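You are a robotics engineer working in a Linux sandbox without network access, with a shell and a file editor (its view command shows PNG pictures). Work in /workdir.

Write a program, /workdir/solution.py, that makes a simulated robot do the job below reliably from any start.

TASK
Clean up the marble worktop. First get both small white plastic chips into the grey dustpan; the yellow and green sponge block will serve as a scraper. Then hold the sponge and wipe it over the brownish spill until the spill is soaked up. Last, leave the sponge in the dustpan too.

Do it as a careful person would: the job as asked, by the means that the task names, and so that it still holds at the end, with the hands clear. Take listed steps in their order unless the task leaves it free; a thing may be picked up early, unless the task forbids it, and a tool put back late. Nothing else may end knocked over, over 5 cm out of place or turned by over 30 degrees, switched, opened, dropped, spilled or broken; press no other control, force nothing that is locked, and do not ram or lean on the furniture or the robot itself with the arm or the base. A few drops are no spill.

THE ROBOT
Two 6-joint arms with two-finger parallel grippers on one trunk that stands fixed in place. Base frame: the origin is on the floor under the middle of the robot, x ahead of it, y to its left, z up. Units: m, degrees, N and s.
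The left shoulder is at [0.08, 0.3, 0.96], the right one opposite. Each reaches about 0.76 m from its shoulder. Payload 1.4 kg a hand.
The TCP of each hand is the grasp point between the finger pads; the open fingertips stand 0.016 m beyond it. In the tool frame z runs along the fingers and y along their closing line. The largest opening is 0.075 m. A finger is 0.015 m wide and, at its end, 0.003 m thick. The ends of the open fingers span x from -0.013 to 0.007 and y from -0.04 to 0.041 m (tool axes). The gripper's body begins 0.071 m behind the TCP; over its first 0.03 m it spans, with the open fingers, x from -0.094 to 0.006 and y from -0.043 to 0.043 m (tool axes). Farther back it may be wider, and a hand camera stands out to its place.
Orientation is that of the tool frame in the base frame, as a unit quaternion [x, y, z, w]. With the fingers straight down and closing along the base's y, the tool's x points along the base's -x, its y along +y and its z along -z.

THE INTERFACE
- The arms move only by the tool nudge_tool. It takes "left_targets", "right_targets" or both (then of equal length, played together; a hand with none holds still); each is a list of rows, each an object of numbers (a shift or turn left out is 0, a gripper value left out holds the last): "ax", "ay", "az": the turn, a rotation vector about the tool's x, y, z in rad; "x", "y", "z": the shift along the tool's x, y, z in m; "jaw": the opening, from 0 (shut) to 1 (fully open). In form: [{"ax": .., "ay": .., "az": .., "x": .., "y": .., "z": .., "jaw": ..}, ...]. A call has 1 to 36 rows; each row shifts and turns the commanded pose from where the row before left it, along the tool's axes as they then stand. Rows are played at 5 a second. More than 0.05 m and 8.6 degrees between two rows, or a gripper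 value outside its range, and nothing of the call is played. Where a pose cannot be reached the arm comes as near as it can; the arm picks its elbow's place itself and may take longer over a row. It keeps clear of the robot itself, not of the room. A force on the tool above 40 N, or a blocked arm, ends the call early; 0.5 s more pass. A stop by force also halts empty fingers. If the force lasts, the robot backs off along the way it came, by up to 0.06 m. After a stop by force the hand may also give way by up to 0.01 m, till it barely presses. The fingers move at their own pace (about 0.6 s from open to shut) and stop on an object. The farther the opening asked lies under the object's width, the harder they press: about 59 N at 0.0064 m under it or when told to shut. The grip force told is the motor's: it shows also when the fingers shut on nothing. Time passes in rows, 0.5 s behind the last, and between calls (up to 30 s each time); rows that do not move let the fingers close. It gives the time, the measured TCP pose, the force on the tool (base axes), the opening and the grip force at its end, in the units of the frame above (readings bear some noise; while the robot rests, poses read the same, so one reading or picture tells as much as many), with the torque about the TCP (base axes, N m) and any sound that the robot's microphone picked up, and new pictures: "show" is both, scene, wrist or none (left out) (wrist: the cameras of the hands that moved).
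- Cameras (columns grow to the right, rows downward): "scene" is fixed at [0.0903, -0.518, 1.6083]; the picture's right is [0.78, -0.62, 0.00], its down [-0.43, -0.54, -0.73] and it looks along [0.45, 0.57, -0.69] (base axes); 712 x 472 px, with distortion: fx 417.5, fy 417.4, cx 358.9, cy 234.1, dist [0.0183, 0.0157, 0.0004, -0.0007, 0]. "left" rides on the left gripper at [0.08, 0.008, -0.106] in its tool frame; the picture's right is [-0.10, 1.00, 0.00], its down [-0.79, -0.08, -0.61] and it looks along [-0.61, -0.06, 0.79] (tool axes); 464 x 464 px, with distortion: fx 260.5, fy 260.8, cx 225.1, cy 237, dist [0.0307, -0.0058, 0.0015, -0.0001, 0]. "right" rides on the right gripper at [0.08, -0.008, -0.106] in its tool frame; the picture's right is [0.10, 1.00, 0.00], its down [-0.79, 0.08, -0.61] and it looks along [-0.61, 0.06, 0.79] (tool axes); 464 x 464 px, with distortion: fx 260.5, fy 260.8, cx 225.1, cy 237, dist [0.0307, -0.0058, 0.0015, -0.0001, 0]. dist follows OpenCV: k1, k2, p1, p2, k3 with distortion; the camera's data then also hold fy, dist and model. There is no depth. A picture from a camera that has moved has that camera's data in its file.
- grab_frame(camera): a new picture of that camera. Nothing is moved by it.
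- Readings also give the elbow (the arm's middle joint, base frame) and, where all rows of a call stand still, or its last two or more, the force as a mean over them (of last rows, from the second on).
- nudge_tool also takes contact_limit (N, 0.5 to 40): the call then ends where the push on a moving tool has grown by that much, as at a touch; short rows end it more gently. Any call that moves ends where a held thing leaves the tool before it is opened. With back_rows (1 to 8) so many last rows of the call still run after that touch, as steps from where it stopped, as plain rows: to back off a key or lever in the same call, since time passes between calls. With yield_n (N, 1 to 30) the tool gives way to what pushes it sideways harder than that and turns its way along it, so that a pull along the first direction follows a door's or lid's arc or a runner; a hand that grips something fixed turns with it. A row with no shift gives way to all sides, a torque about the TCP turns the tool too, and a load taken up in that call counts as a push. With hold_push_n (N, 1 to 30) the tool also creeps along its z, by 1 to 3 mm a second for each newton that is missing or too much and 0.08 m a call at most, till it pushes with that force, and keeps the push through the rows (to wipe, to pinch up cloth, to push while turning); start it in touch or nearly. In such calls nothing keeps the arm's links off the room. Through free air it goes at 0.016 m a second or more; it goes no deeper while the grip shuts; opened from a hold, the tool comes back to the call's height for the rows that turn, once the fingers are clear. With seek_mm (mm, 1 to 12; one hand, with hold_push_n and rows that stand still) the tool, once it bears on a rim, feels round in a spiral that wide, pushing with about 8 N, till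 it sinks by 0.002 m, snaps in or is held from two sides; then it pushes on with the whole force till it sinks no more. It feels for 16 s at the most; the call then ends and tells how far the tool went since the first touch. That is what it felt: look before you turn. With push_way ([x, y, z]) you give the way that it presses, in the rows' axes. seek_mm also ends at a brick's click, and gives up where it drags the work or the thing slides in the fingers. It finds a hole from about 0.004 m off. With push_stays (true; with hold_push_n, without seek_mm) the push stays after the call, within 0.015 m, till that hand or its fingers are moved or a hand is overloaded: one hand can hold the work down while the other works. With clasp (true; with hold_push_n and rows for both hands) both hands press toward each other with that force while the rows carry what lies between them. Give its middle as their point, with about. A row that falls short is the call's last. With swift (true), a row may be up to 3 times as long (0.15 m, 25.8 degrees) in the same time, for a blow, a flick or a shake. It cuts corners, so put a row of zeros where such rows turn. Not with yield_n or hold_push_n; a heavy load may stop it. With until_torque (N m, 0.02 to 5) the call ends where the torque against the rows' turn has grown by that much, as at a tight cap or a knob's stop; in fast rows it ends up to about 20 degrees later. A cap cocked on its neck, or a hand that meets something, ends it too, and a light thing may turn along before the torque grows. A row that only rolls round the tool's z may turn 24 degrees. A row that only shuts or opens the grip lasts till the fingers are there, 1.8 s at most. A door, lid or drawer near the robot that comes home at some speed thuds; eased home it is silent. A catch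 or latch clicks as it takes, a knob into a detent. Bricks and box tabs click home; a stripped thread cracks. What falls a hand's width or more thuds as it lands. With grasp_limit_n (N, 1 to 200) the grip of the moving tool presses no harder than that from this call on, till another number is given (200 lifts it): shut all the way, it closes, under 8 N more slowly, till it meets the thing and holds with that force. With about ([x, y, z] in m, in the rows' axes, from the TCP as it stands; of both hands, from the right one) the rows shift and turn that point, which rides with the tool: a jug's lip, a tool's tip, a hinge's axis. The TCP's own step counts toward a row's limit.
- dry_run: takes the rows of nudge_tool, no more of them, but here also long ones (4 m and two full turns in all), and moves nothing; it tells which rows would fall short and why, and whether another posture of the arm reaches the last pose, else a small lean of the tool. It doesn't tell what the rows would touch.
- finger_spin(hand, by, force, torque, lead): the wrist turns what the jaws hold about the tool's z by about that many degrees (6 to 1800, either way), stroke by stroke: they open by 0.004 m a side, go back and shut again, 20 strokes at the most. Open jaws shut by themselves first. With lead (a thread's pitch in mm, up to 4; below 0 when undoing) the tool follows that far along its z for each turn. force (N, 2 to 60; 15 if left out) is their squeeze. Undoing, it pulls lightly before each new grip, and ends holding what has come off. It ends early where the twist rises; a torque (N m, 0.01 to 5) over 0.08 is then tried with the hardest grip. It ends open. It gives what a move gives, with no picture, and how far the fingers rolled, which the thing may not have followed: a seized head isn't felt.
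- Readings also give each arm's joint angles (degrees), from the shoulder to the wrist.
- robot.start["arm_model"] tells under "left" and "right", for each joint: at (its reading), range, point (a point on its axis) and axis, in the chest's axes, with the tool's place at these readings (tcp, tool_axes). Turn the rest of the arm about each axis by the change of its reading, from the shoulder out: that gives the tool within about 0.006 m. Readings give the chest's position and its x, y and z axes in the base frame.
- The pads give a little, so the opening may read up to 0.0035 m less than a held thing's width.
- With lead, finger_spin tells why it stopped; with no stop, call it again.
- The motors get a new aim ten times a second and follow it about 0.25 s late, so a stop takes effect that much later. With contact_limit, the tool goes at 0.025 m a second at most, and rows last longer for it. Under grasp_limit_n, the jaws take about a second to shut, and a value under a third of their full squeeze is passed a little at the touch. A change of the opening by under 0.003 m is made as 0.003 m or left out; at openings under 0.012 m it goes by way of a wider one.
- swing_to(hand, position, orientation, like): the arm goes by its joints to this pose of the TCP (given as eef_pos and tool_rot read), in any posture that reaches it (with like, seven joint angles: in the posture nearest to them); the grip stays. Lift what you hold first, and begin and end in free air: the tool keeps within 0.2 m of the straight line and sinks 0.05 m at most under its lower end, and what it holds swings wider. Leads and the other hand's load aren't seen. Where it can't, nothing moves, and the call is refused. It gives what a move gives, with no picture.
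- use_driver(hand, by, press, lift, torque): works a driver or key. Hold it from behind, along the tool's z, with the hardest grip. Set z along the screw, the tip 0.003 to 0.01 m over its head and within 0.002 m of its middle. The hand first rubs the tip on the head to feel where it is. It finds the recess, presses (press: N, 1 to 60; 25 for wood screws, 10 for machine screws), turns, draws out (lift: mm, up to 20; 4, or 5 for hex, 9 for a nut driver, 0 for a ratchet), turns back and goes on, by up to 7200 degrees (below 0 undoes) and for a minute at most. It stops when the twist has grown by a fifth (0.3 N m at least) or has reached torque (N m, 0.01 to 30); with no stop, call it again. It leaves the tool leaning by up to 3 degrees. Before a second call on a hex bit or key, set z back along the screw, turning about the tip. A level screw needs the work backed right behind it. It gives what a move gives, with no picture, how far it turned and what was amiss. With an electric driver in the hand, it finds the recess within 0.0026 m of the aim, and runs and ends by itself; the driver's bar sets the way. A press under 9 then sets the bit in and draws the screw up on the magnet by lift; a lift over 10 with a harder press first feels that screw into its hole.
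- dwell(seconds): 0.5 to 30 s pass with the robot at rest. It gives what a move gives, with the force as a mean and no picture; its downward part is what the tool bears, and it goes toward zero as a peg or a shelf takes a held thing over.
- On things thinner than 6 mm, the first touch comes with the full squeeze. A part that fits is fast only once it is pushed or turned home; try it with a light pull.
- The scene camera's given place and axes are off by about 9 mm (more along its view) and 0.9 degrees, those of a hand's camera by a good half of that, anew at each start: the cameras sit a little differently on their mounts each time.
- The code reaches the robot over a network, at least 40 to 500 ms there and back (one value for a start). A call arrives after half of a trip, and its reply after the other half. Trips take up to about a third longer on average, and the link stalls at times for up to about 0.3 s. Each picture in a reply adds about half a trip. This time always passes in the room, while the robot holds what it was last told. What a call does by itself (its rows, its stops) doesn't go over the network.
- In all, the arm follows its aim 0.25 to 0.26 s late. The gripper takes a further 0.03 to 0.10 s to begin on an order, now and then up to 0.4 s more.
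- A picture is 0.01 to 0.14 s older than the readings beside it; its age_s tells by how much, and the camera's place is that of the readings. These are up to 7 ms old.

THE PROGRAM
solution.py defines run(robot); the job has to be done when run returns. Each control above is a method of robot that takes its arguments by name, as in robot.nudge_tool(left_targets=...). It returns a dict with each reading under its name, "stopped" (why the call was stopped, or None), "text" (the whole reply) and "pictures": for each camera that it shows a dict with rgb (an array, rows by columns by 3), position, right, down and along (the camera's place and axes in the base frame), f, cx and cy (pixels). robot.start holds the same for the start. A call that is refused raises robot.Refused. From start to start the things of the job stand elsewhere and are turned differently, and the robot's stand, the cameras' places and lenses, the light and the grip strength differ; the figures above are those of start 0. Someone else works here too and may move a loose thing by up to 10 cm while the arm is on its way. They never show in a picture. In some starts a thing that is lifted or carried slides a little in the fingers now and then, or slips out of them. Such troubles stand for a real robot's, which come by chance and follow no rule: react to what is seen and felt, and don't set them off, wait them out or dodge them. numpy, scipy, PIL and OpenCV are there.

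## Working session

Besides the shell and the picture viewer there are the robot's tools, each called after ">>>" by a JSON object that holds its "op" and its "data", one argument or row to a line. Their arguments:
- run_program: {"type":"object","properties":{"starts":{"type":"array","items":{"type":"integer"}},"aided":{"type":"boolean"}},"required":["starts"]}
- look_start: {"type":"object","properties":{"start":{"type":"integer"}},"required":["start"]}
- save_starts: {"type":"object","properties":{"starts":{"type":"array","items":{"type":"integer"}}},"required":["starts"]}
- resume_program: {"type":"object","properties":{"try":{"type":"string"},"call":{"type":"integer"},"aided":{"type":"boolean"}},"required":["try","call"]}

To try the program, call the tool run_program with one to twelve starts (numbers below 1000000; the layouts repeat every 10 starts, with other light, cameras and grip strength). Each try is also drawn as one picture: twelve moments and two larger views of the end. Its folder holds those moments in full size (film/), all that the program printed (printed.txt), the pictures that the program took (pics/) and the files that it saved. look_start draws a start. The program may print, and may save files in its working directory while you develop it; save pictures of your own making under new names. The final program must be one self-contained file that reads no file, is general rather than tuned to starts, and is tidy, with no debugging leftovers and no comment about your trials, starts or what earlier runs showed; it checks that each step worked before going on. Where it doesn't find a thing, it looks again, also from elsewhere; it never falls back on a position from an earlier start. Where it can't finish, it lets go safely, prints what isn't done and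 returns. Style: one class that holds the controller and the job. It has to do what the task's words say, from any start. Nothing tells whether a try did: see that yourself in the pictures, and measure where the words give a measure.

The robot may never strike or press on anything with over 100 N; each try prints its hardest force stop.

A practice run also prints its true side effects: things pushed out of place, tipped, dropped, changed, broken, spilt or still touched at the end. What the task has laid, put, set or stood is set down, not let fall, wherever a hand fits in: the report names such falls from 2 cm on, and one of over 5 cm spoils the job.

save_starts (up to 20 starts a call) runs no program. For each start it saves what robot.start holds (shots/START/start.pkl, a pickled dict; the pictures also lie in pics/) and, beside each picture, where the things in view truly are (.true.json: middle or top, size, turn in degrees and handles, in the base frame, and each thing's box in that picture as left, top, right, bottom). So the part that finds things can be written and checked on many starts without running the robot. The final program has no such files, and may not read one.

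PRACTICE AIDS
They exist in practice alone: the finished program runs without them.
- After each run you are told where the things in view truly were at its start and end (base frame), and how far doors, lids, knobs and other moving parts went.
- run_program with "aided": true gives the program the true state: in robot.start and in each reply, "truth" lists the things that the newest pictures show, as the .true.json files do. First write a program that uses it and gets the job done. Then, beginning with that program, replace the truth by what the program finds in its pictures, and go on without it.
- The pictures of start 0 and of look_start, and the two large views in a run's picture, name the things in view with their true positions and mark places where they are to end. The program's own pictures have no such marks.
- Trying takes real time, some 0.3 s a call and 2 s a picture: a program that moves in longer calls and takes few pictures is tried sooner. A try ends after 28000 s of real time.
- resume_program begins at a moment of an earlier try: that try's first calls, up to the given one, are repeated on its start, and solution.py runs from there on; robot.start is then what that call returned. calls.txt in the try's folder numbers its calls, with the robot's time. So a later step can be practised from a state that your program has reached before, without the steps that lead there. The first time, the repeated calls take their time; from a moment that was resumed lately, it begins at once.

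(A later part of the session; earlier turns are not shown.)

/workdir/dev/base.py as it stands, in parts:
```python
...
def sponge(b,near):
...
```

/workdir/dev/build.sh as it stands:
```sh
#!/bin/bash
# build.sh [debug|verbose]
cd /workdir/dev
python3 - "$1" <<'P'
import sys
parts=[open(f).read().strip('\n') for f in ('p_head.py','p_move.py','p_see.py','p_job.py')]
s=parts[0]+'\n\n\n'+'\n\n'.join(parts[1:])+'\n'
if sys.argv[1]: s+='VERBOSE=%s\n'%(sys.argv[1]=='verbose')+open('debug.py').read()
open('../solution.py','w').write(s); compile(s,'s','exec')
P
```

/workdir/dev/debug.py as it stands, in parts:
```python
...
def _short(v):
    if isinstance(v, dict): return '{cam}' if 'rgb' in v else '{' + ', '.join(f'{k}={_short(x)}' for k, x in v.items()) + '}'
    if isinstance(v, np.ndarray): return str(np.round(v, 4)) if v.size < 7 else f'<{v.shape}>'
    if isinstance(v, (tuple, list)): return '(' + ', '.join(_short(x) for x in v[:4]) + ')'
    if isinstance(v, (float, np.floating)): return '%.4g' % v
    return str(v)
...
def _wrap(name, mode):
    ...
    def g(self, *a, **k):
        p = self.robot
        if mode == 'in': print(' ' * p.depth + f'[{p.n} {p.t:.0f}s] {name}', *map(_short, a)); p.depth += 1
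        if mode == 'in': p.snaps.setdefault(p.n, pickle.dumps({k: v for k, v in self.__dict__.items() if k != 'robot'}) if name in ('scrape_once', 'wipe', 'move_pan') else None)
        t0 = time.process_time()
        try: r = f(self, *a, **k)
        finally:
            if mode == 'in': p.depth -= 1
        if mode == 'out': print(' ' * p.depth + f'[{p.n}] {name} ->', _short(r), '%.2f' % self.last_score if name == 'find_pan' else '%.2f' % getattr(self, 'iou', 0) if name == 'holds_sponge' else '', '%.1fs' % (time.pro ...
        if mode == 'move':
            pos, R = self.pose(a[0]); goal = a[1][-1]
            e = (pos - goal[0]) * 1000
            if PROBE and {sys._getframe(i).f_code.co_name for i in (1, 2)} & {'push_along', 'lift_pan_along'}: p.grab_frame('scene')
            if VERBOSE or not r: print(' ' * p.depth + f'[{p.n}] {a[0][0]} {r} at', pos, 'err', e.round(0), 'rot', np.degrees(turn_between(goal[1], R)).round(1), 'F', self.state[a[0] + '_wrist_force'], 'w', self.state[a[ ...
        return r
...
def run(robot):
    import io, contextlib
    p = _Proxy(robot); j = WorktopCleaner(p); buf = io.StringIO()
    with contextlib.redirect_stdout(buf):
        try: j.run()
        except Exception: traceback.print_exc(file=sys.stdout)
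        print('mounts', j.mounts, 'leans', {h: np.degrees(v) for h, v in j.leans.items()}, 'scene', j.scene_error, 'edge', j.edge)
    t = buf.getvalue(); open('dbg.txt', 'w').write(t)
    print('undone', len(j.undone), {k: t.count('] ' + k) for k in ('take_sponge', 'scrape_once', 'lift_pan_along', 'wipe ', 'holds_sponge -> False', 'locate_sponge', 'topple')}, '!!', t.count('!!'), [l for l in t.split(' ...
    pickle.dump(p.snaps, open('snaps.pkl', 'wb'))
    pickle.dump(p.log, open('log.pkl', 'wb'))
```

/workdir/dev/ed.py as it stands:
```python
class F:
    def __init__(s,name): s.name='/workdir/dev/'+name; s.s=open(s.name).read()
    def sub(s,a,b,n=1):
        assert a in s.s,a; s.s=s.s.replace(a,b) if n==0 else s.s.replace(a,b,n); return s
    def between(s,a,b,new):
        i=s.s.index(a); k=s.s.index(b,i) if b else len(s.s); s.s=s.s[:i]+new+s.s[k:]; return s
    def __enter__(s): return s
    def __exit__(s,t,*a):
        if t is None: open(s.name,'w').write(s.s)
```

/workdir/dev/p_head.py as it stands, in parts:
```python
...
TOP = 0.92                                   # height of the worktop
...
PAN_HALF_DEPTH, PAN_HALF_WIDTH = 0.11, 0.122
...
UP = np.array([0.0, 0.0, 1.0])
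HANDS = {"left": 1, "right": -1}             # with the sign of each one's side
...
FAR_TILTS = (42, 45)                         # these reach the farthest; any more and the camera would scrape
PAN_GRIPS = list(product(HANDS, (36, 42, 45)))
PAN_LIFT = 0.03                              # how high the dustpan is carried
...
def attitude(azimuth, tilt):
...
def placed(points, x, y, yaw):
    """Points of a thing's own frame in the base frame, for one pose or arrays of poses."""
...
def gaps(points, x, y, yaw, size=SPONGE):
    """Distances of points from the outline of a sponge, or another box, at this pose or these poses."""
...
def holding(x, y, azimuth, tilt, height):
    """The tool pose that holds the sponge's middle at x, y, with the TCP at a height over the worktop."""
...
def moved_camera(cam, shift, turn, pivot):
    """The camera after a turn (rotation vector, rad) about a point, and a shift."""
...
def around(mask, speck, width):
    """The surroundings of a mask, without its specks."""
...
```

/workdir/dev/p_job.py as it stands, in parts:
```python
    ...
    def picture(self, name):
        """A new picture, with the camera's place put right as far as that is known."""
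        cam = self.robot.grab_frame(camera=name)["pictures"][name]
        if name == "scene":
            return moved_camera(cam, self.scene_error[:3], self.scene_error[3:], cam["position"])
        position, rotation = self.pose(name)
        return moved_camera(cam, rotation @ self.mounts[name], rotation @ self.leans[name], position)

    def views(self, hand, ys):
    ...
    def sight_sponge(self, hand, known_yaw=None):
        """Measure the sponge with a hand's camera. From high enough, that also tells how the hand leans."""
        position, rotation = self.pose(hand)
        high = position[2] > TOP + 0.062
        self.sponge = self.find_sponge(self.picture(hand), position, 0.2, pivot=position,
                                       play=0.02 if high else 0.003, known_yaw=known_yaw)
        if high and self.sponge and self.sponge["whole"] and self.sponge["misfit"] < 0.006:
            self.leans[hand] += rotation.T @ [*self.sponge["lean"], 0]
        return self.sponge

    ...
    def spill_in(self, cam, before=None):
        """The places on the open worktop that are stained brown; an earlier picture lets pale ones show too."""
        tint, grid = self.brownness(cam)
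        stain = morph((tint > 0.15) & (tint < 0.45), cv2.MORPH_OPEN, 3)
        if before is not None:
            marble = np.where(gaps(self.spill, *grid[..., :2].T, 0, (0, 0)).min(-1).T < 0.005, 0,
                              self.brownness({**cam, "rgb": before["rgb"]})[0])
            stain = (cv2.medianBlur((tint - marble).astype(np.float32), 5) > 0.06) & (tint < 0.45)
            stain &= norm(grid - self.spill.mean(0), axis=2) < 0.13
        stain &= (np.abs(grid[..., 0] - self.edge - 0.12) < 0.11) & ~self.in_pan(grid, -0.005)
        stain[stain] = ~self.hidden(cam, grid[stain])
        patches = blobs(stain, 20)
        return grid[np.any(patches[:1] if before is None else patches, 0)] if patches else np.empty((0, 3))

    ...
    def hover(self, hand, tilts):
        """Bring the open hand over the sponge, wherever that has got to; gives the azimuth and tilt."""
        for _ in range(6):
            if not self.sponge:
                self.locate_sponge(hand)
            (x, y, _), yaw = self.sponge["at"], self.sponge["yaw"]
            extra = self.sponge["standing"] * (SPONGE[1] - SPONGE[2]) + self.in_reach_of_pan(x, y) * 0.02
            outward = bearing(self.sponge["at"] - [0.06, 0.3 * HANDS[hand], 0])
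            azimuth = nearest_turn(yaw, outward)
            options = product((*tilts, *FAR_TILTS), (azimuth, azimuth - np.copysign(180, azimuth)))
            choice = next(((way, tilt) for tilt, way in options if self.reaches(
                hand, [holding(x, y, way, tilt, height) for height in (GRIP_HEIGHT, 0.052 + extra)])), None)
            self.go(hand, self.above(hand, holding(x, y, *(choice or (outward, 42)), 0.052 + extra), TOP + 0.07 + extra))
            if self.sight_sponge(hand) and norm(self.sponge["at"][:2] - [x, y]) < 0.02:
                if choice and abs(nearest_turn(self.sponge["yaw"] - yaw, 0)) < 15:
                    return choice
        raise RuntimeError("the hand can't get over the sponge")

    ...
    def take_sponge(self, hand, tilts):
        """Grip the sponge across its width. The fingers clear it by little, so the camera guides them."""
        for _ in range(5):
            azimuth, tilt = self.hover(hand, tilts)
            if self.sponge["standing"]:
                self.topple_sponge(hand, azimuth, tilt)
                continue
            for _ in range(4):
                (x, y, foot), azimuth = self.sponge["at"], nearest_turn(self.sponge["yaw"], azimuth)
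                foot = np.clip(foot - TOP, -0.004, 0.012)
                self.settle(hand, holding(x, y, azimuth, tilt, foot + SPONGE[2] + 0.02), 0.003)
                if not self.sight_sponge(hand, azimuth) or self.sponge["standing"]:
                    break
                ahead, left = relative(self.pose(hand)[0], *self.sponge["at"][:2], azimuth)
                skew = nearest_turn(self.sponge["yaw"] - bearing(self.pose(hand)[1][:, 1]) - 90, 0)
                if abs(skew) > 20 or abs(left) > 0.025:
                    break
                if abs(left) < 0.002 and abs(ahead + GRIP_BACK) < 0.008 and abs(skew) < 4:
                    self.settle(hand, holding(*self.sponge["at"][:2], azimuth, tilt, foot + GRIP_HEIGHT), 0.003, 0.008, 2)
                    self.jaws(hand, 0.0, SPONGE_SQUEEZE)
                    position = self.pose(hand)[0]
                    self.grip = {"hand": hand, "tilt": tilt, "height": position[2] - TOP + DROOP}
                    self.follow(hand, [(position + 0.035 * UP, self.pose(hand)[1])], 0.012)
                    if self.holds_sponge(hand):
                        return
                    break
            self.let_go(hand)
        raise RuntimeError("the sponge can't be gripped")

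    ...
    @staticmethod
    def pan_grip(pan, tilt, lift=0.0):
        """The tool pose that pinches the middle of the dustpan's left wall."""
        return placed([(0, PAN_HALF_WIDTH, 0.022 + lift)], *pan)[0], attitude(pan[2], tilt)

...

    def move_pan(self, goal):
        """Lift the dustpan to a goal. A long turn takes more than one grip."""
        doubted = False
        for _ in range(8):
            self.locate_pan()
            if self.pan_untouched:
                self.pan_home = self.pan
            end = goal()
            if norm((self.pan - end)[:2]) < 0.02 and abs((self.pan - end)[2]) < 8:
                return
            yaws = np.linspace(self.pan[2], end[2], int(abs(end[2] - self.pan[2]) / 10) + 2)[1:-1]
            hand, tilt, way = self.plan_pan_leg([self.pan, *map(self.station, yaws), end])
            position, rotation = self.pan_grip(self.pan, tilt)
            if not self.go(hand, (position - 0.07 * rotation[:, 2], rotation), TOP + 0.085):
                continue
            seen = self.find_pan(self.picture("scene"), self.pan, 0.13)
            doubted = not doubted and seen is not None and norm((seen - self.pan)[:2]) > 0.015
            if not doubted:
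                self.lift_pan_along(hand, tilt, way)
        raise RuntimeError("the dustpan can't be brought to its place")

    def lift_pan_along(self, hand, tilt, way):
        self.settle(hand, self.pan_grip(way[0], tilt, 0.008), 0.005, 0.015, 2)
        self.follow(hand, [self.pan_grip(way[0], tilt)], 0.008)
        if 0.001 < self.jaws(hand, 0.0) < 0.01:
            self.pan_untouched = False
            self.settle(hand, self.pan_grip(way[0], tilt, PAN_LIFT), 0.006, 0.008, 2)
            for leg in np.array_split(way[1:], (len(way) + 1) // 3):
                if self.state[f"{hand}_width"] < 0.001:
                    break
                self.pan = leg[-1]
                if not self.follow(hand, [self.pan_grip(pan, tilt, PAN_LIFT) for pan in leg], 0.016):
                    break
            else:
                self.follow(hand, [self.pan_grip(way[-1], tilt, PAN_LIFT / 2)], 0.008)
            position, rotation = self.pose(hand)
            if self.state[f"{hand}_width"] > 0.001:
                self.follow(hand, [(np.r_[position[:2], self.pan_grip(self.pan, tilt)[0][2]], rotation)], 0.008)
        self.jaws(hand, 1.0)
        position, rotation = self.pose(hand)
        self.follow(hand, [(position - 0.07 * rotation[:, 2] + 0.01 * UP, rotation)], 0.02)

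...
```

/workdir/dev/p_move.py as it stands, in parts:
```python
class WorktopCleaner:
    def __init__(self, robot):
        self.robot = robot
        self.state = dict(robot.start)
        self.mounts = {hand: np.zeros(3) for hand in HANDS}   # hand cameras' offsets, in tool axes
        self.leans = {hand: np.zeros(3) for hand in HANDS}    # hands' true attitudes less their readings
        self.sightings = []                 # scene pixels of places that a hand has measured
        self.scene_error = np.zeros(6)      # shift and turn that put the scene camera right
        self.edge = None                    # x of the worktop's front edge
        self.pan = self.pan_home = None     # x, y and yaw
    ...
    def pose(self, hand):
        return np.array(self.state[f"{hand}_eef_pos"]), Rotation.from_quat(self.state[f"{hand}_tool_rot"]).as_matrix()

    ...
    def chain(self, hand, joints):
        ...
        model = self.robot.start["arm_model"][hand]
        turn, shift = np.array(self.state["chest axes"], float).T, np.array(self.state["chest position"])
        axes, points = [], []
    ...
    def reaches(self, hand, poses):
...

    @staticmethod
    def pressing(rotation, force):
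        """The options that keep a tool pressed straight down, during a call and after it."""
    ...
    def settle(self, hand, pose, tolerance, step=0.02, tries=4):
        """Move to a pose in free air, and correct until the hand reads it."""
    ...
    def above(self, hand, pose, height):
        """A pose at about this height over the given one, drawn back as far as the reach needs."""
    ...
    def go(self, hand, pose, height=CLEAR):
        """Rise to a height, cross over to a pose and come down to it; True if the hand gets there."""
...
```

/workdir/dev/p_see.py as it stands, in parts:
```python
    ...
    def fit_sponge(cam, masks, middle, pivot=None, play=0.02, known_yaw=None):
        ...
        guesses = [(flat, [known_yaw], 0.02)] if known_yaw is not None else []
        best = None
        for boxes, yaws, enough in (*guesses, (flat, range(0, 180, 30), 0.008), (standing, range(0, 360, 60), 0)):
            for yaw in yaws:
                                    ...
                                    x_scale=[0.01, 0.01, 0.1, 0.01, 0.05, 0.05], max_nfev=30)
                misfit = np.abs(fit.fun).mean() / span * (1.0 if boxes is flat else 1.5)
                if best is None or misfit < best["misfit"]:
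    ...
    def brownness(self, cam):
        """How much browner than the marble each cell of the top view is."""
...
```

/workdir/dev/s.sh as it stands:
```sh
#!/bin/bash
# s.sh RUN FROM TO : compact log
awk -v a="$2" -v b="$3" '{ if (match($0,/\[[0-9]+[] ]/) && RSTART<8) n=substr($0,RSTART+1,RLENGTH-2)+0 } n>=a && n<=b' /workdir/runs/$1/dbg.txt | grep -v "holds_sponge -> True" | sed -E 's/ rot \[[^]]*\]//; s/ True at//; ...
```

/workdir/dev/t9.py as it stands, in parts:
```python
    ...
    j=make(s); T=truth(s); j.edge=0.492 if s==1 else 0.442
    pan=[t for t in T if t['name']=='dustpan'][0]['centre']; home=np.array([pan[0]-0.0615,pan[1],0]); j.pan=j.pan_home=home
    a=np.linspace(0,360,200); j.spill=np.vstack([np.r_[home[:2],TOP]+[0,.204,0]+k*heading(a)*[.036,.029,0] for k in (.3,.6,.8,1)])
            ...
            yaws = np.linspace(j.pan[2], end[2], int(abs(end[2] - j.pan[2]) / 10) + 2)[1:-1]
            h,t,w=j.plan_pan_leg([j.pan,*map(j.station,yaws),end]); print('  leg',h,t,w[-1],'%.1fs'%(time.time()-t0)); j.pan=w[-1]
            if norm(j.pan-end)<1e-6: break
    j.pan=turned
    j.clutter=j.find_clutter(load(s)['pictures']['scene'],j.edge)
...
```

>>> {"op": "run_program", "data": {
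  "starts": [1,6,0],
  "aided": true
}}

```text
start 1: the program ran to its end; ended at 71 s after 52 calls; force stops 0; side effects: none; picture: runs/012_start1/film.png
truly, at the start (base frame, m): corner block middle [0.636, -0.285, 0.928], turned 59.0 degrees; dustpan middle [0.678, -0.06, 0.952], turned -180.0 degrees; corner block middle [0.546, -0.377, 0.928], turned 39.0 degrees; sponge middle [0.571, 0.269, 0.936]; work glove middle [0.796, 0.323, 0.929]; work glove middle [0.83, -0.23, 0.929]
truly, at the end (base frame, m): corner block middle [0.636, -0.285, 0.928], turned 59.0 degrees; dustpan middle [0.678, -0.06, 0.952], turned -180.0 degrees; corner block middle [0.546, -0.377, 0.928], turned 39.0 degrees; sponge middle [0.567, 0.442, 0.936]
truly, parts that move: worktop drill direction switch slides from -4 (shut) to 4 (open) mm: 4 at the start, 4 to 4 on the way, 4 at the end; worktop drill trigger slides from 0 (shut) to 7 (open) mm: -0 at the start, -0 to -0 on the way, -0 at the end
undone 3 {'take_sponge': 1, 'scrape_once': 0, 'lift_pan_along': 0, 'wipe ': 0, 'holds_sponge -> False': 0, 'locate_sponge': 0, 'topple': 0} !! 2 ['Stopped: the dustpan is out of reach. Not done: scrape the chips into the dustpan and put it back; wipe up the spill; leave the sponge in the dustpan.']

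start 6: the program did not end by itself; ended at 471 s after 351 calls; force stops 0; side effects: none; picture: runs/012_start6/film.png
truly, at the start (base frame, m): corner block middle [0.658, -0.285, 0.928], turned -128.0 degrees; dustpan middle [0.628, -0.01, 0.952], turned -180.0 degrees; corner block middle [0.463, -0.243, 0.928], turned -43.0 degrees; sponge middle [0.576, 0.402, 0.936]; work glove middle [0.746, 0.373, 0.929]
truly, at the end (base frame, m): corner block middle [0.53, -0.034, 0.932], turned 116.0 degrees; dustpan middle [0.626, -0.022, 0.952], turned 176.0 degrees; corner block middle [0.542, -0.021, 0.932], turned -64.0 degrees; sponge middle [0.514, 0.444, 0.936]
truly, parts that move: worktop drill direction switch slides from -4 (shut) to 4 (open) mm: 4 at the start, 4 to 4 on the way, 4 at the end; worktop drill trigger slides from 0 (shut) to 7 (open) mm: -0 at the start, -0 to -0 on the way, -0 at the end; top near drawer runner slides from 0 (shut) to 400 (open) mm: 0 at the start, 0 to 0 on the way, 0 at the end

start 0: the program did not end by itself; ended at 429 s after 334 calls; force stops 0; side effects: none; picture: runs/012_start0/film.png
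truly, at the start (base frame, m): corner block middle [0.648, -0.13, 0.928], turned 149.0 degrees; dustpan middle [0.628, 0.04, 0.952], turned -180.0 degrees; corner block middle [0.648, -0.298, 0.928], turned 171.0 degrees; sponge middle [0.528, 0.438, 0.936]; top near drawer runner middle [0.705, -0.356, 0.818], slid to 0.0 (shut 0.0, open 0.4)
truly, at the end (base frame, m): corner block middle [0.552, 0.046, 0.932], turned 130.0 degrees; dustpan middle [0.64, 0.03, 0.952], turned 180.0 degrees; corner block middle [0.553, 0.016, 0.932], turned 123.0 degrees; sponge middle [0.51, 0.453, 0.936]
truly, parts that move: top near drawer runner slides from 0 (shut) to 400 (open) mm: 0 at the start, 0 to 0 on the way, 0 at the end; worktop drill trigger slides from 0 (shut) to 7 (open) mm: -0 at the start, -0 to -0 on the way, -0 at the end; worktop drill direction switch slides from -4 (shut) to 4 (open) mm: 4 at the start, 4 to 4 on the way, 4 at the end; middle near drawer runner slides from 0 (shut) to 400 (open) mm: 0 at the start, 0 to 0 on the way, 0 at the end
```

```bash
cd /workdir/dev; ls ../runs/012_start6; cat ../runs/012_start6/printed.txt | tail -5; tail -3 ../runs/012_start6/calls.txt | cut -c1-200; ./s.sh 012_start1 28 60 | tail -32
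```

```text
calls.txt
film
film.png
pics
printed.txt
solution.py
349 470.2 s grab_frame
350 470.5 s grab_frame
351 471.1 s grab_frame
[31] spill_in -> <(742, 3)> 
[31 42s] place_sponge left 0.5665 0.45 10
 [31 42s] take_sponge left (36, 42, 30, 45)
 [32] l [0.563 0.261 1.03] err [0. 2. 5.] F [-11.3, 2.2, -5.3] w 0.0746
 [33] l [0.563 0.26 0.978] err [0. 1. -12.] F [1.2, 0.5, -0.9] w 0.0746
 [34] sight_sponge -> {at=[0.573 0.265 0.932], yaw=27.21, misfit=0.007287, standing=False, lean=[0.029 0.051], whole=True} 
 [35] l [0.564 0.259 0.987] err [2. -1. 4.] F [7.7, -1.0, 3.6] w 0.0746
 [36] l [0.562 0.26 0.982] err [-0. 0. -1.] F [2.0, -0.3, 0.2] w 0.0746
 [37] sight_sponge -> {at=[0.573 0.266 0.933], yaw=27.24, misfit=0.007157, standing=False, lean=[0.031 0.053], whole=True} 
 [38] l [0.562 0.26 0.956] err [-0. -1. 2.] F [7.0, -2.7, 2.0] w 0.0746
 [39] jaws -> 0.039 
 [40] l [0.561 0.26 0.994] err [-1. -0. 1.] F [-7.7, 1.1, -3.1] w 0.0374
 T sponge [0.571, 0.269, 0.972] 0.992
 [42] l [0.556 0.446 0.998] err [1. -2. 4.] F [-3.2, -0.3, -1.7] w 0.0374
 [43] l [0.553 0.449 0.977] err [-1. 1. -10.] F [-0.7, -0.6, -1.1] w 0.0374
 T sponge [0.565, 0.443, 0.951] 0.973
 [45] l [0.556 0.448 0.971] err [1. 0. 0.] F [5.5, 0.9, 3.4] w 0.0374
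 [46] l [0.556 0.448 0.964] err [1. 0. 6.] F [5.3, 2.0, 2.4] w 0.0374
 [46 63s] let_go left
 [47] jaws -> 0.0746 
 [48] l [0.554 0.448 0.992] err [-1. -0. -3.] F [-3.2, -1.0, -3.6] w 0.0746
 T sponge [0.567, 0.442, 0.936] 0.952
 [49] sight_sponge -> {at=[0.569 0.45 0.935], yaw=190.2, misfit=0.002648, standing=False, lean=[0.004 0.08], whole=True} 
[49 66s] move_pan <bound method WorktopCleaner.scraping_station of <<run_path>.WorktopCleaner object at 0x7f89c8abcc20>>
 [50] l [0.553 0.447 1.032] err [-1. -1. 6.] F [-9.5, -3.5, -5.4] w 0.0746
 [51] l [0.168 0.528 1.026] err [3. 2. 1.] F [2.7, 3.9, 3.1] w 0.0746
 [52] find_pan -> [0.623 -0.063 1.25] 0.73 
 [52] handover_spot -> [0.526 -0.115 -30.] 
 [52] handover_spot -> [0.526 -0.115 -30.] 
 [52] handover_spot -> [0.526 -0.115 -30.] 
Stopped: the dustpan is out of reach. Not done: scrape the chips into the dustpan and put it back; wipe up the spill; leave the sponge in the dustpan.
mounts {'left': array([-0.001, 0.001, 0.002]), 'right': array([0.003, -0.002, -0.002])} leans {'left': array([-0.795, 4.46 , 0.612]), 'right': array([
```

```bash
cd /workdir/dev && python3 - <<'E'
import re,glob
for run in sorted(glob.glob('/workdir/runs/011_*')):
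    hand=None; Z={'l':[],'r':[]}
    for l in open(run+'/dbg.txt'):
        m=re.search(r'\] ([lr]) (True|False)',l)
        if m: hand=m.group(1)
        m=re.search(r'sight_sponge -> \{at=\[\s*(\S+)\s+(\S+)\s+([\d.]+)\s*\].*misfit=([\d.e-]+)',l)
        if m and float(m.group(4))<.005: Z[hand].append((float(m.group(2)),round((float(m.group(3))-.92)*1000)))
    print(run[-6:],'L far-left',[z for y,z in Z['l'] if y>.2][:7],'L mid',[z for y,z in Z['l'] if y<.2][:6],'R',[z for y,z in Z['r']][:6])
E
sed -n '/^ *[0-9]* /p' ../runs/012_start6/calls.txt | awk '{print $1,$2,$4}' | tr '\n' ';' | cut -c1-100
```

```text
start1 L far-left [13, 16] L mid [] R []
start2 L far-left [-3, -3, -3, -3] L mid [] R []
start3 L far-left [4, 4, 4, 2, 1, 0, 2] L mid [4, 4, 4, 7] R [7, 7, 6]
start4 L far-left [0, 0, 0, 0, 0, 0] L mid [4] R [16, 14, 15]
start5 L far-left [-3, -3, -4, -5, -7, -6, -7] L mid [-5, -5, -5, -2, -5] R [10, 10, 10, 10]
start6 L far-left [11, 8, 8, 7, 11, 11, 10] L mid [12, 12, 11, 11, 16] R [3, 2, 1, 2]
start7 L far-left [-3, -3, -3, -3, -3, -3, -3] L mid [0, 0, -1, -1] R [7, 7, 6, 7]
start8 L far-left [-1, -1, -1, -1, 0, -1, -2] L mid [3, 3, 2, 5] R [0, 0, 0]
start9 L far-left [4, 4, 4, 5, 5, 4, 5] L mid [7, 8, 7] R [2, 2, 2]
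1 1.2 nudge_tool;2 2.4 nudge_tool;3 5.0 nudge_tool;4 6.2 nudge_tool;5 7.2 nudge_tool;6 9.8 nudge_too
```

View /workdir/runs/012_start6/film.png

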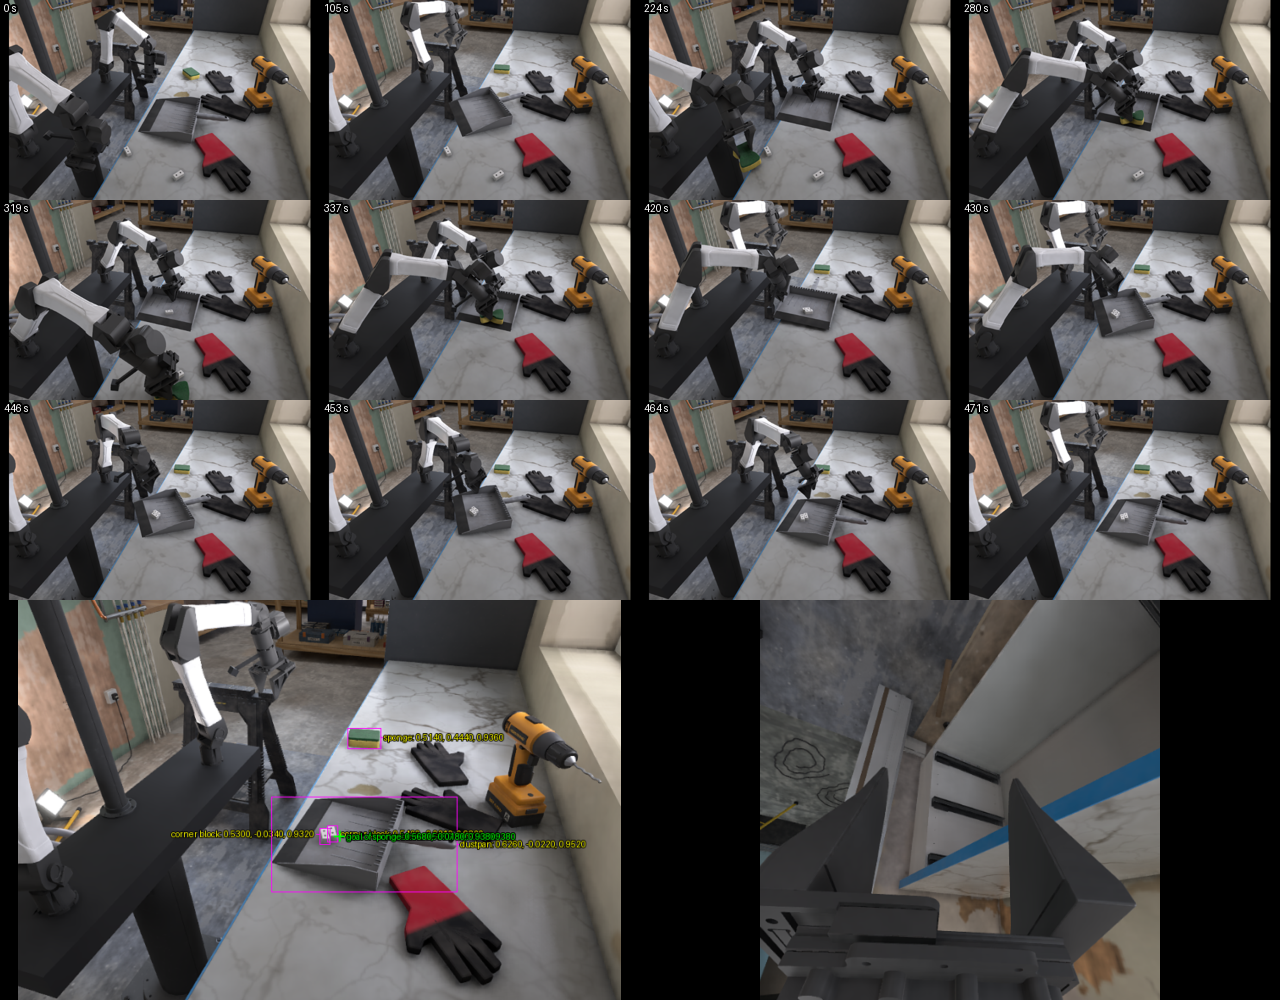

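```bash
cd /workdir/dev && python3 - <<'P'
from ed import F
with F('p_job.py') as f:
    f.sub('''            marble = np.where(gaps(self.spill, *grid[..., :2].T, 0, (0, 0)).min(-1).T < 0.005, 0,
                              self.brownness({**cam, "rgb": before["rgb"]})[0])
''','''            marble = self.brownness({**cam, "rgb": before["rgb"]})[0]
            marble[around((marble > 0.12) & (marble < 0.45), 5, 7)] = 0
''')
    f.sub('''        position, rotation = self.pose(name)
        return moved_camera(cam, rotation @ self.mounts[name], rotation @ self.leans[name], position)''',
'''        position, rotation = self.pose(name)
        sunk = self.sinks[name] * UP
        return moved_camera(cam, rotation @ self.mounts[name] - sunk, rotation @ self.leans[name], position + sunk)''')
    f.sub('''that also tells how the hand leans."""''','''that also tells how the hand sinks and leans."""''')
    f.sub('''        if high and self.sponge and self.sponge["whole"] and self.sponge["misfit"] < 0.006:
            self.leans[hand] += rotation.T @ [*self.sponge["lean"], 0]
''','''        if high and self.sponge and self.sponge["whole"] and self.sponge["misfit"] < 0.005:
            self.leans[hand] += rotation.T @ [*self.sponge["lean"], 0]
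            sink = np.clip(self.sinks[hand] + self.sponge["at"][2] - TOP, -0.008, 0.02)
            self.sponge["at"][2] -= sink - self.sinks[hand]
            self.sinks[hand] = sink
''')
    f.sub("high = position[2] > TOP + 0.062","high = position[2] > TOP + 0.058")
    f.sub("np.clip(foot - TOP, -0.004, 0.012)","np.clip(foot - TOP, -0.003, 0.008)")
    f.sub('''            self.go(hand, self.above(hand, holding(x, y, *(choice or (outward, 42)), 0.052 + extra), TOP + 0.07 + extra))
''','''            over = self.above(hand, holding(x, y, *(choice or (outward, 42)), 0.052 + extra), TOP + 0.075 + extra)
            if self.go(hand, (over[0] + 0.005 * UP, over[1])):
                self.settle(hand, over, 0.006, tries=1)
''')
    f.between("    def pan_grip(","    def move_pan(",'''    def pan_grip(pan, depth, tilt, lift=0.0):
        """The tool pose that pinches the dustpan's left wall, which rises with the depth from the lip."""
        return placed([(depth - PAN_HALF_DEPTH, PAN_HALF_WIDTH, 0.01 + 0.12 * depth + lift)], *pan)[0], attitude(pan[2], tilt)

    def plan_pan_leg(self, way):
        """A hand and its grip for the dustpan's way, or for a first part of it; and that part."""
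        reached = np.array([[self.reaches(hand, [self.pan_grip(pan, *grip, lift) for lift in (0.0, PAN_LIFT)])
                             for pan in way] for hand, grip in PAN_GRIPS])
        from_start, to_end = reached.cumprod(1).sum(1), reached[:, ::-1].cumprod(1).sum(1)
        count = from_start.max()
        if count < 2:
            raise RuntimeError("the dustpan is out of reach")
        if count < len(way) or abs(way[-1][2] - way[0][2]) > 65:
            count = np.clip(len(way) // 2 + 1, min(len(way) - to_end.max() + 2, count), count)
        return *PAN_GRIPS[np.argmax(from_start >= count)], way[:count]

''')
    f.sub("hand, tilt, way = self.plan_pan_leg","hand, grip, way = self.plan_pan_leg").sub("self.pan_grip(self.pan, tilt)","self.pan_grip(self.pan, *grip)",0)
    f.sub("lift_pan_along(hand, tilt, way)","lift_pan_along(hand, grip, way)").sub("lift_pan_along(self, hand, tilt, way)","lift_pan_along(self, hand, grip, way)")
    f.sub("(way[0], tilt","(way[0], *grip",0).sub("(pan, tilt, PAN_LIFT)","(pan, *grip, PAN_LIFT)").sub("(way[-1], tilt","(way[-1], *grip")
with F('p_head.py') as f:
    f.sub("PAN_GRIPS = list(product(HANDS, (36, 42, 45)))","PAN_GRIPS = [(hand, grip) for grip in ((0.13, 36), (0.115, 38), (0.13, 43), (0.11, 44), (0.095, 45), (0.08, 45))\n             for hand in HANDS]              # depths from the lip and tilts, the best first")
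with F('p_move.py') as f:
    f.sub('''        self.sightings = []''','''        self.sinks = {hand: 0.007 for hand in HANDS}          # how far the hands lie below their readings
        self.sightings = []''')
    f.sub('''        return np.array(self.state[f"{hand}_eef_pos"]), Rotation''','''        position = self.state[f"{hand}_eef_pos"] - self.sinks[hand] * UP
        return position, Rotation''')
    f.sub('''np.array(self.state["chest position"])''','''self.state["chest position"] - self.sinks[hand] * UP''')
with F('p_see.py') as f:
    f.sub('''        best = None
        for boxes, yaws, enough''','''        fits = []
        for boxes, yaws, enough''')
    f.between('''                misfit = np.abs(fit.fun).mean()''','''    @staticmethod
    def pan_edges''','''                errors = np.abs(fit.fun) / span * (1.0 if boxes is flat else 1.5)
                fits.append({"at": np.array([*fit.x[:2], TOP + fit.x[3]]), "yaw": fit.x[2] * 100, "lean": fit.x[4:],
                             "standing": boxes is standing, "whole": not np.any(clipped[0]),
                             "misfit": errors[:-3].mean(), "doubt": errors.mean()})
            best = min(fits, key=lambda each: each["doubt"])
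            if best["doubt"] < enough:
                break
        return best

''')
with F('debug.py') as f:
    f.sub("buf = io.StringIO()","buf = open('dbg.txt', 'w', buffering=1)").sub("t = buf.getvalue(); open('dbg.txt', 'w').write(t)","buf.close(); t = open('dbg.txt').read()")
    f.sub("'scene', j.scene_error","'sinks', j.sinks, 'scene', j.scene_error")
    f.sub("if isinstance(v, np.ndarray):","if callable(v): return ''\n    if isinstance(v, np.ndarray):")
P
sed -i "s/print('  leg',h,t,w\[-1\]/print('  leg',h,t,w[-1]/; s/home=np.array(\[pan\[0\]-0.0615,pan\[1\],0\])/home=np.array([pan[0]-0.0615+.007,pan[1]-.004,1])/; s/^    j.pan=turned/    continue/" t9.py; python3 t9.py 0 1 2 9 | sed -E 's/  +/ /g'; ./build.sh verbose
```

```text
0 turned [ 0.538 0.09 88. ] hand [ 0.492 -0.07 -15. ] 0.0s [36, 42, 45] final [36, 42, 30, 45]
 leg left (0.13, 36) [ 0.5 0.1 49.333] 0.8s
 leg right (0.11, 44) [ 0.538 0.09 88. ] 0.5s
 leg right (0.11, 44) [ 0.501 0.082 39.667] 0.7s
 leg left (0.13, 36) [0.566 0.031 1. ] 0.3s
1 turned [ 0.569 -0.004 76. ] hand [ 0.522 -0.115 -30. ] 1.0s [45] final (45,)
 leg left (0.095, 45) [ 0.552 -0.02 38.5 ] 0.6s
 leg right (0.115, 38) [ 0.569 -0.004 76. ] 0.3s
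 leg right (0.115, 38) [ 0.559 -0.054 29.125] 0.6s
 leg left (0.095, 45) [ 0.616 -0.069 1. ] 0.3s
2 turned [ 0.538 0.04 88. ] hand [ 0.482 -0.11 -15. ] 0.0s [42, 45] final [36, 42, 45]
 leg left (0.13, 36) [ 0.5 0.05 49.333] 0.6s
 leg right (0.13, 36) [ 0.538 0.04 88. ] 0.3s
 leg right (0.115, 38) [ 0.501 0.032 39.667] 0.6s
 leg left (0.13, 36) [ 0.566 -0.019 1. ] 0.3s
9 turned [ 0.538 -0.01 88. ] hand [ 0.472 -0.13 -15. ] 0.0s [45] final [42, 45]
 leg left (0.115, 38) [ 0.501 -0.018 39.667] 0.6s
 leg right (0.13, 36) [ 0.538 -0.01 88. ] 0.4s
 leg right (0.13, 36) [ 0.508 -0.052 30. ] 0.6s
 leg left (0.115, 38) [ 0.566 -0.069 1. ] 0.2s
```

```bash
cd /workdir/dev && sed -i 's/if VERBOSE or not r: print/print/' debug.py && ./build.sh verbose
```

```text
(no output)
```

>>> {"op": "run_program", "data": {
  "starts": [1,6,7,9],
  "aided": true
}}

```text
start 1: the program ran to its end; ended at 22 s after 20 calls; force stops 0; side effects: none; picture: runs/013_start1/film.png
truly, at the start (base frame, m): corner block middle [0.636, -0.285, 0.928], turned 59.0 degrees; dustpan middle [0.678, -0.06, 0.952], turned -180.0 degrees; corner block middle [0.546, -0.377, 0.928], turned 39.0 degrees; sponge middle [0.571, 0.269, 0.936]; work glove middle [0.796, 0.323, 0.929]; work glove middle [0.83, -0.23, 0.929]
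truly, at the end (base frame, m): corner block middle [0.636, -0.285, 0.928], turned 59.0 degrees; dustpan middle [0.678, -0.06, 0.952], turned -180.0 degrees; corner block middle [0.546, -0.377, 0.928], turned 39.0 degrees; sponge middle [0.571, 0.269, 0.936]
undone 3 {'take_sponge': 0, 'scrape_once': 0, 'lift_pan_along': 0, 'wipe ': 0, 'holds_sponge -> False': 0, 'locate_sponge': 0, 'topple': 0} !! 16 ['Stopped: the left arm is blocked. Not done: scrape the chips into the dustpan and put it back; wipe up the spill; leave the sponge in the dustpan.']

start 6: the program ran to its end; ended at 624 s after 449 calls; force stops 0; side effects: none; picture: runs/013_start6/film.png
truly, at the start (base frame, m): corner block middle [0.658, -0.285, 0.928], turned -128.0 degrees; dustpan middle [0.628, -0.01, 0.952], turned -180.0 degrees; corner block middle [0.463, -0.243, 0.928], turned -43.0 degrees; sponge middle [0.576, 0.402, 0.936]; work glove middle [0.746, 0.373, 0.929]
truly, at the end (base frame, m): corner block middle [0.528, -0.032, 0.932], turned 112.0 degrees; dustpan middle [0.621, -0.014, 0.952], turned 177.0 degrees; corner block middle [0.524, 0.003, 0.932], turned -88.0 degrees; sponge middle [0.579, 0.048, 0.94]
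truly, parts that move: worktop drill direction switch slides from -4 (shut) to 4 (open) mm: 4 at the start, 4 to 4 on the way, 4 at the end; worktop drill trigger slides from 0 (shut) to 7 (open) mm: -0 at the start, -0 to -0 on the way, -0 at the end; top near drawer runner slides from 0 (shut) to 400 (open) mm: 0 at the start, 0 to 0 on the way, 0 at the end
undone 0 {'take_sponge': 5, 'scrape_once': 3, 'lift_pan_along': 6, 'wipe ': 2, 'holds_sponge -> False': 0, 'locate_sponge': 0, 'topple': 0} !! 3 []

start 7: the program ran to its end; ended at 700 s after 395 calls; force stops 0; side effects: none; picture: runs/013_start7/film.png
truly, at the start (base frame, m): corner block middle [0.47, -0.252, 0.928], turned -84.0 degrees; dustpan middle [0.628, -0.01, 0.952], turned -180.0 degrees; corner block middle [0.532, -0.324, 0.928], turned -94.0 degrees; sponge middle [0.561, 0.324, 0.936]; work glove middle [0.746, 0.373, 0.929]
truly, at the end (base frame, m): corner block middle [0.556, -0.021, 0.932], turned -36.0 degrees; dustpan middle [0.622, -0.024, 0.952], turned 179.0 degrees; corner block middle [0.545, -0.037, 0.932], turned -46.0 degrees; sponge middle [0.561, 0.033, 0.94]
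truly, parts that move: worktop drill direction switch slides from -4 (shut) to 4 (open) mm: 4 at the start, 4 to 4 on the way, 4 at the end; worktop drill trigger slides from 0 (shut) to 7 (open) mm: -0 at the start, -0 to -0 on the way, -0 at the end; top near drawer runner slides from 0 (shut) to 400 (open) mm: 0 at the start, 0 to 0 on the way, 0 at the end
undone 0 {'take_sponge': 5, 'scrape_once': 2, 'lift_pan_along': 4, 'wipe ': 2, 'holds_sponge -> False': 0, 'locate_sponge': 0, 'topple': 0} !! 0 []

start 9: the program ran to its end; ended at 390 s after 285 calls; force stops 0; side effects: dustpan was pushed out of place; picture: runs/013_start9/film.png
truly, at the start (base frame, m): corner block middle [0.597, -0.217, 0.928], turned -141.0 degrees; dustpan middle [0.628, -0.06, 0.952], turned -180.0 degrees; corner block middle [0.63, -0.27, 0.928], turned -66.0 degrees; sponge middle [0.526, 0.254, 0.936]; work glove middle [0.746, 0.323, 0.929]
truly, at the end (base frame, m): corner block middle [0.492, -0.057, 0.932], turned 148.0 degrees; dustpan middle [0.553, 0.007, 0.952], turned -141.0 degrees; corner block middle [0.462, -0.03, 0.933], turned 62.0 degrees; sponge middle [0.509, 0.449, 0.936]
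truly, parts that move: worktop drill direction switch slides from -4 (shut) to 4 (open) mm: 4 at the start, 4 to 4 on the way, 4 at the end; worktop drill trigger slides from 0 (shut) to 7 (open) mm: -0 at the start, -0 to -0 on the way, -0 at the end; middle near drawer runner slides from 0 (shut) to 400 (open) mm: 0 at the start, 0 to 0 on the way, 0 at the end
undone 3 {'take_sponge': 4, 'scrape_once': 2, 'lift_pan_along': 3, 'wipe ': 0, 'holds_sponge -> False': 0, 'locate_sponge': 0, 'topple': 0} !! 1 ["Stopped: the dustpan can't be brought to its place. Not done: scrape the chips into the dustpan and put it back; wipe up the spill; leave the sponge in the dustpan."]
```

```bash
cd /workdir/dev; sed -E 's/  +/ /g' ../runs/013_start1/dbg.txt | cut -c1-260 | head -16; echo; grep -n "move_pan" ../runs/013_start9/dbg.txt; tail -42 ../runs/013_start9/dbg.txt | sed -E 's/  +/ /g' | cut -c1-170 | grep -v "T.* corner"
```

```text
[1] l True at [0.405 0.298 1. ] err [ 6. -1. -0.] rot [-0. -2.4 -0.1] F [-7.0, -0.3, -4.4] w 0.0749
 !! 2 None ['left hand out of reach, approached as far as the arm can: row 1 (row 1: joint 4 at its end (1 is at the shoulder); short by 0.019 m and 0.0 degrees)', "left joints allow a turn about the tool's z of: [120.0, -120.0]"]
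[2] l True at [0.411 0.298 1.005] err [ 6. -1. -17.] rot [-0. -1.5 0.1] F [-1.5, -0.3, -3.3] w 0.0749
 !! 3 None ['left hand out of reach, approached as far as the arm can: row 1 (row 1: joint 4 at its end (1 is at the shoulder); short by 0.017 m and 2.0 degrees)', "left joints allow a turn about the tool's z of: [120.0, -120.0]"]
[3] l True at [0.411 0.299 1.005] err [ 6. 1. -17.] rot [-0. -1.5 -0.1] F [4.2, -0.2, 1.0] w 0.0749
 !! 4 None ['left hand out of reach, approached as far as the arm can: row 1 (row 1: joint 4 at its end (1 is at the shoulder); short by 0.017 m and 2.0 degrees)', "left joints allow a turn about the tool's z of: [120.0, -120.0]"]
[4] l True at [0.411 0.299 1.005] err [ 6. 0. -17.] rot [-0. -1.5 -0.1] F [2.3, 0.9, 0.4] w 0.0749
 !! 5 None ['left hand out of reach, approached as far as the arm can: row 1 (row 1: joint 4 at its end (1 is at the shoulder); short by 0.017 m and 2.0 degrees)', "left joints allow a turn about the tool's z of: [120.0, -120.0]"]
[5] l True at [0.411 0.298 1.005] err [ 6. 0. -17.] rot [-0. -1.5 -0. ] F [3.0, -0.9, -0.2] w 0.0749
 !! 6 None ['left hand out of reach, approached as far as the arm can: row 1 (row 1: joint 4 at its end (1 is at the shoulder); short by 0.018 m and 0.0 degrees)', "left joints allow a turn about the tool's z of: [120.0, -120.0]"]
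[6] l True at [0.411 0.298 1.005] err [ 0. 0. -20.] rot [0. 0. 0.] F [4.4, -0.7, 0.3] w 0.0749
 !! 7 None ['left hand out of reach, approached as far as the arm can: row 1 (row 1: joint 4 at its end (1 is at the shoulder); short by 0.019 m and 0.0 degrees)', "left joints allow a turn about the tool's z of: [120.0, -120.0]"]
[7] l True at [0.407 0.298 1.005] err [ -4. 0. -20.] rot [-0.1 0.3 0. ] F [3.8, 0.0, -1.4] w 0.0749
 !! 8 None ['left hand out of reach, approached as far as the arm can: row 1 (row 1: joint 4 at its end (1 is at the shoulder); short by 0.019 m and 0.0 degrees)', "left joints allow a turn about the tool's z of: [120.0, -120.0]"]
[8] l True at [0.407 0.298 1.005] err [ -4. 0. -20.] rot [-0.1 0.3 0. ] F [1.5, -0.2, -1.7] w 0.0749
 !! 9 None ['left hand out of reach, approached as far as the arm can: row 1 (row 1: joint 4 at its end (1 is at the shoulder); short by 0.019 m and 0.0 degrees)', "left joints allow a turn about the tool's z of: [120.0, -120.0]"]

60:[51 65s] move_pan 
327:[251 346s] move_pan 
 [259] r True at [0.408 0.037 0.955] err [-0. -1. 1.] rot [-0.3 -0.2 -0.3] F [-2.7, -3.2, 0.1] w 0.0749
 [261] r True at [0.408 0.04 0.945] err [ 0. 1. -1.] rot [ 0.1 -0. 0.1] F [5.0, 2.6, 2.6] w 0.0749
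 [262] jaws -> 0.0026 
 TRUE dustpa [0.524, 0.051, 0.96] -103.0 4 [0.915, 1.005] C=[ 0.51 -0.009 0.96 ]
 [264] r True at [0.397 0.031 0.959] err [-11. -8. -17.] rot [-2.1 3.1 2. ] F [-9.2, -5.6, -6.7] w 0.0026
 TRUE dustpa [0.532, 0.06, 0.977] -103.0 1 [0.943, 1.011] C=[0.518 0. 0.977]
 [266] r True at [0.406 0.039 0.97 ] err [-2. 0. -5.] rot [-0.9 0.8 0.6] F [-4.9, -4.4, -6.3] w 0.0026
 TRUE dustpa [0.531, 0.053, 0.991] -121.0 1 [0.954, 1.027] C=[0.499 0. 0.991]
 [268] r True at [0.406 0.073 0.981] err [-1. -0. 6.] rot [-0.3 -1.1 -0.6] F [-2.9, -3.6, -4.0] w 0.0026
 TRUE dustpa [0.55, 0.014, 0.976] -140.0 1 [0.941, 1.012] C=[ 0.503 -0.026 0.976]
 [270] r True at [0.441 0.072 0.98 ] err [1. 5. 5.] rot [-0.8 -1.1 -0.3] F [-5.0, -4.9, -5.1] w 0.0026
 TRUE dustpa [0.549, 0.008, 0.955] -141.0 0 [0.922, 0.988] C=[ 0.501 -0.031 0.955]
 [272] r True at [0.441 0.068 0.959] err [ 1. 1. -1.] rot [-0.1 -0. 0.1] F [1.9, 1.9, -0.5] w 0.0026
 TRUE dustpa [0.553, 0.007, 0.954] -141.0 1 [0.919, 0.99] C=[ 0.505 -0.032 0.954]
 [274] r True at [0.445 0.069 0.955] err [ 4. 1. 10.] rot [ 0.6 -1. 0.1] F [5.6, 4.8, 3.0] w 0.0026
 [275] jaws -> 0.0749 
 TRUE dustpa [0.553, 0.007, 0.952] -141.0 0 [0.92, 0.984] C=[ 0.505 -0.032 0.952]
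 [277] r True at [0.418 0.043 1.016] err [ 8. -1. -4.] rot [ 1.1 -1.7 -0.7] F [3.2, 3.5, -0.3] w 0.0749
 [278] r True at [ 0.161 -0.529 1.029] err [-5. -2. 4.] rot [-0.2 -0.3 0.9] F [3.0, -2.3, 2.0] w 0.0749
 [279] find_pan -> [ 0.504 -0.039 39. ] 0.77 
 [280] find_pan -> [ 0.504 -0.039 39. ] 0.77 
 [281] find_pan -> [ 0.504 -0.039 39. ] 0.78 
 [282] find_pan -> [ 0.504 -0.039 39. ] 0.78 
 [283] find_pan -> [ 0.504 -0.039 39. ] 0.78 
 [284] find_pan -> [ 0.504 -0.039 39. ] 0.78 
 [285] find_pan -> [ 0.504 -0.039 38.75 ] 0.78 
Stopped: the dustpan can't be brought to its place. Not done: scrape the chips into the dustpan and put it back; wipe up the spill; leave the sponge in the dustpan.
mounts {'left': array([-0.004, 0.003, 0.005]), 'right': array([ 0.005, -0.001, -0.001])} leans {'left': array([ 0.576, 0.531, -0.383]), 'right': array([ 1.597, -1.964, -1
```

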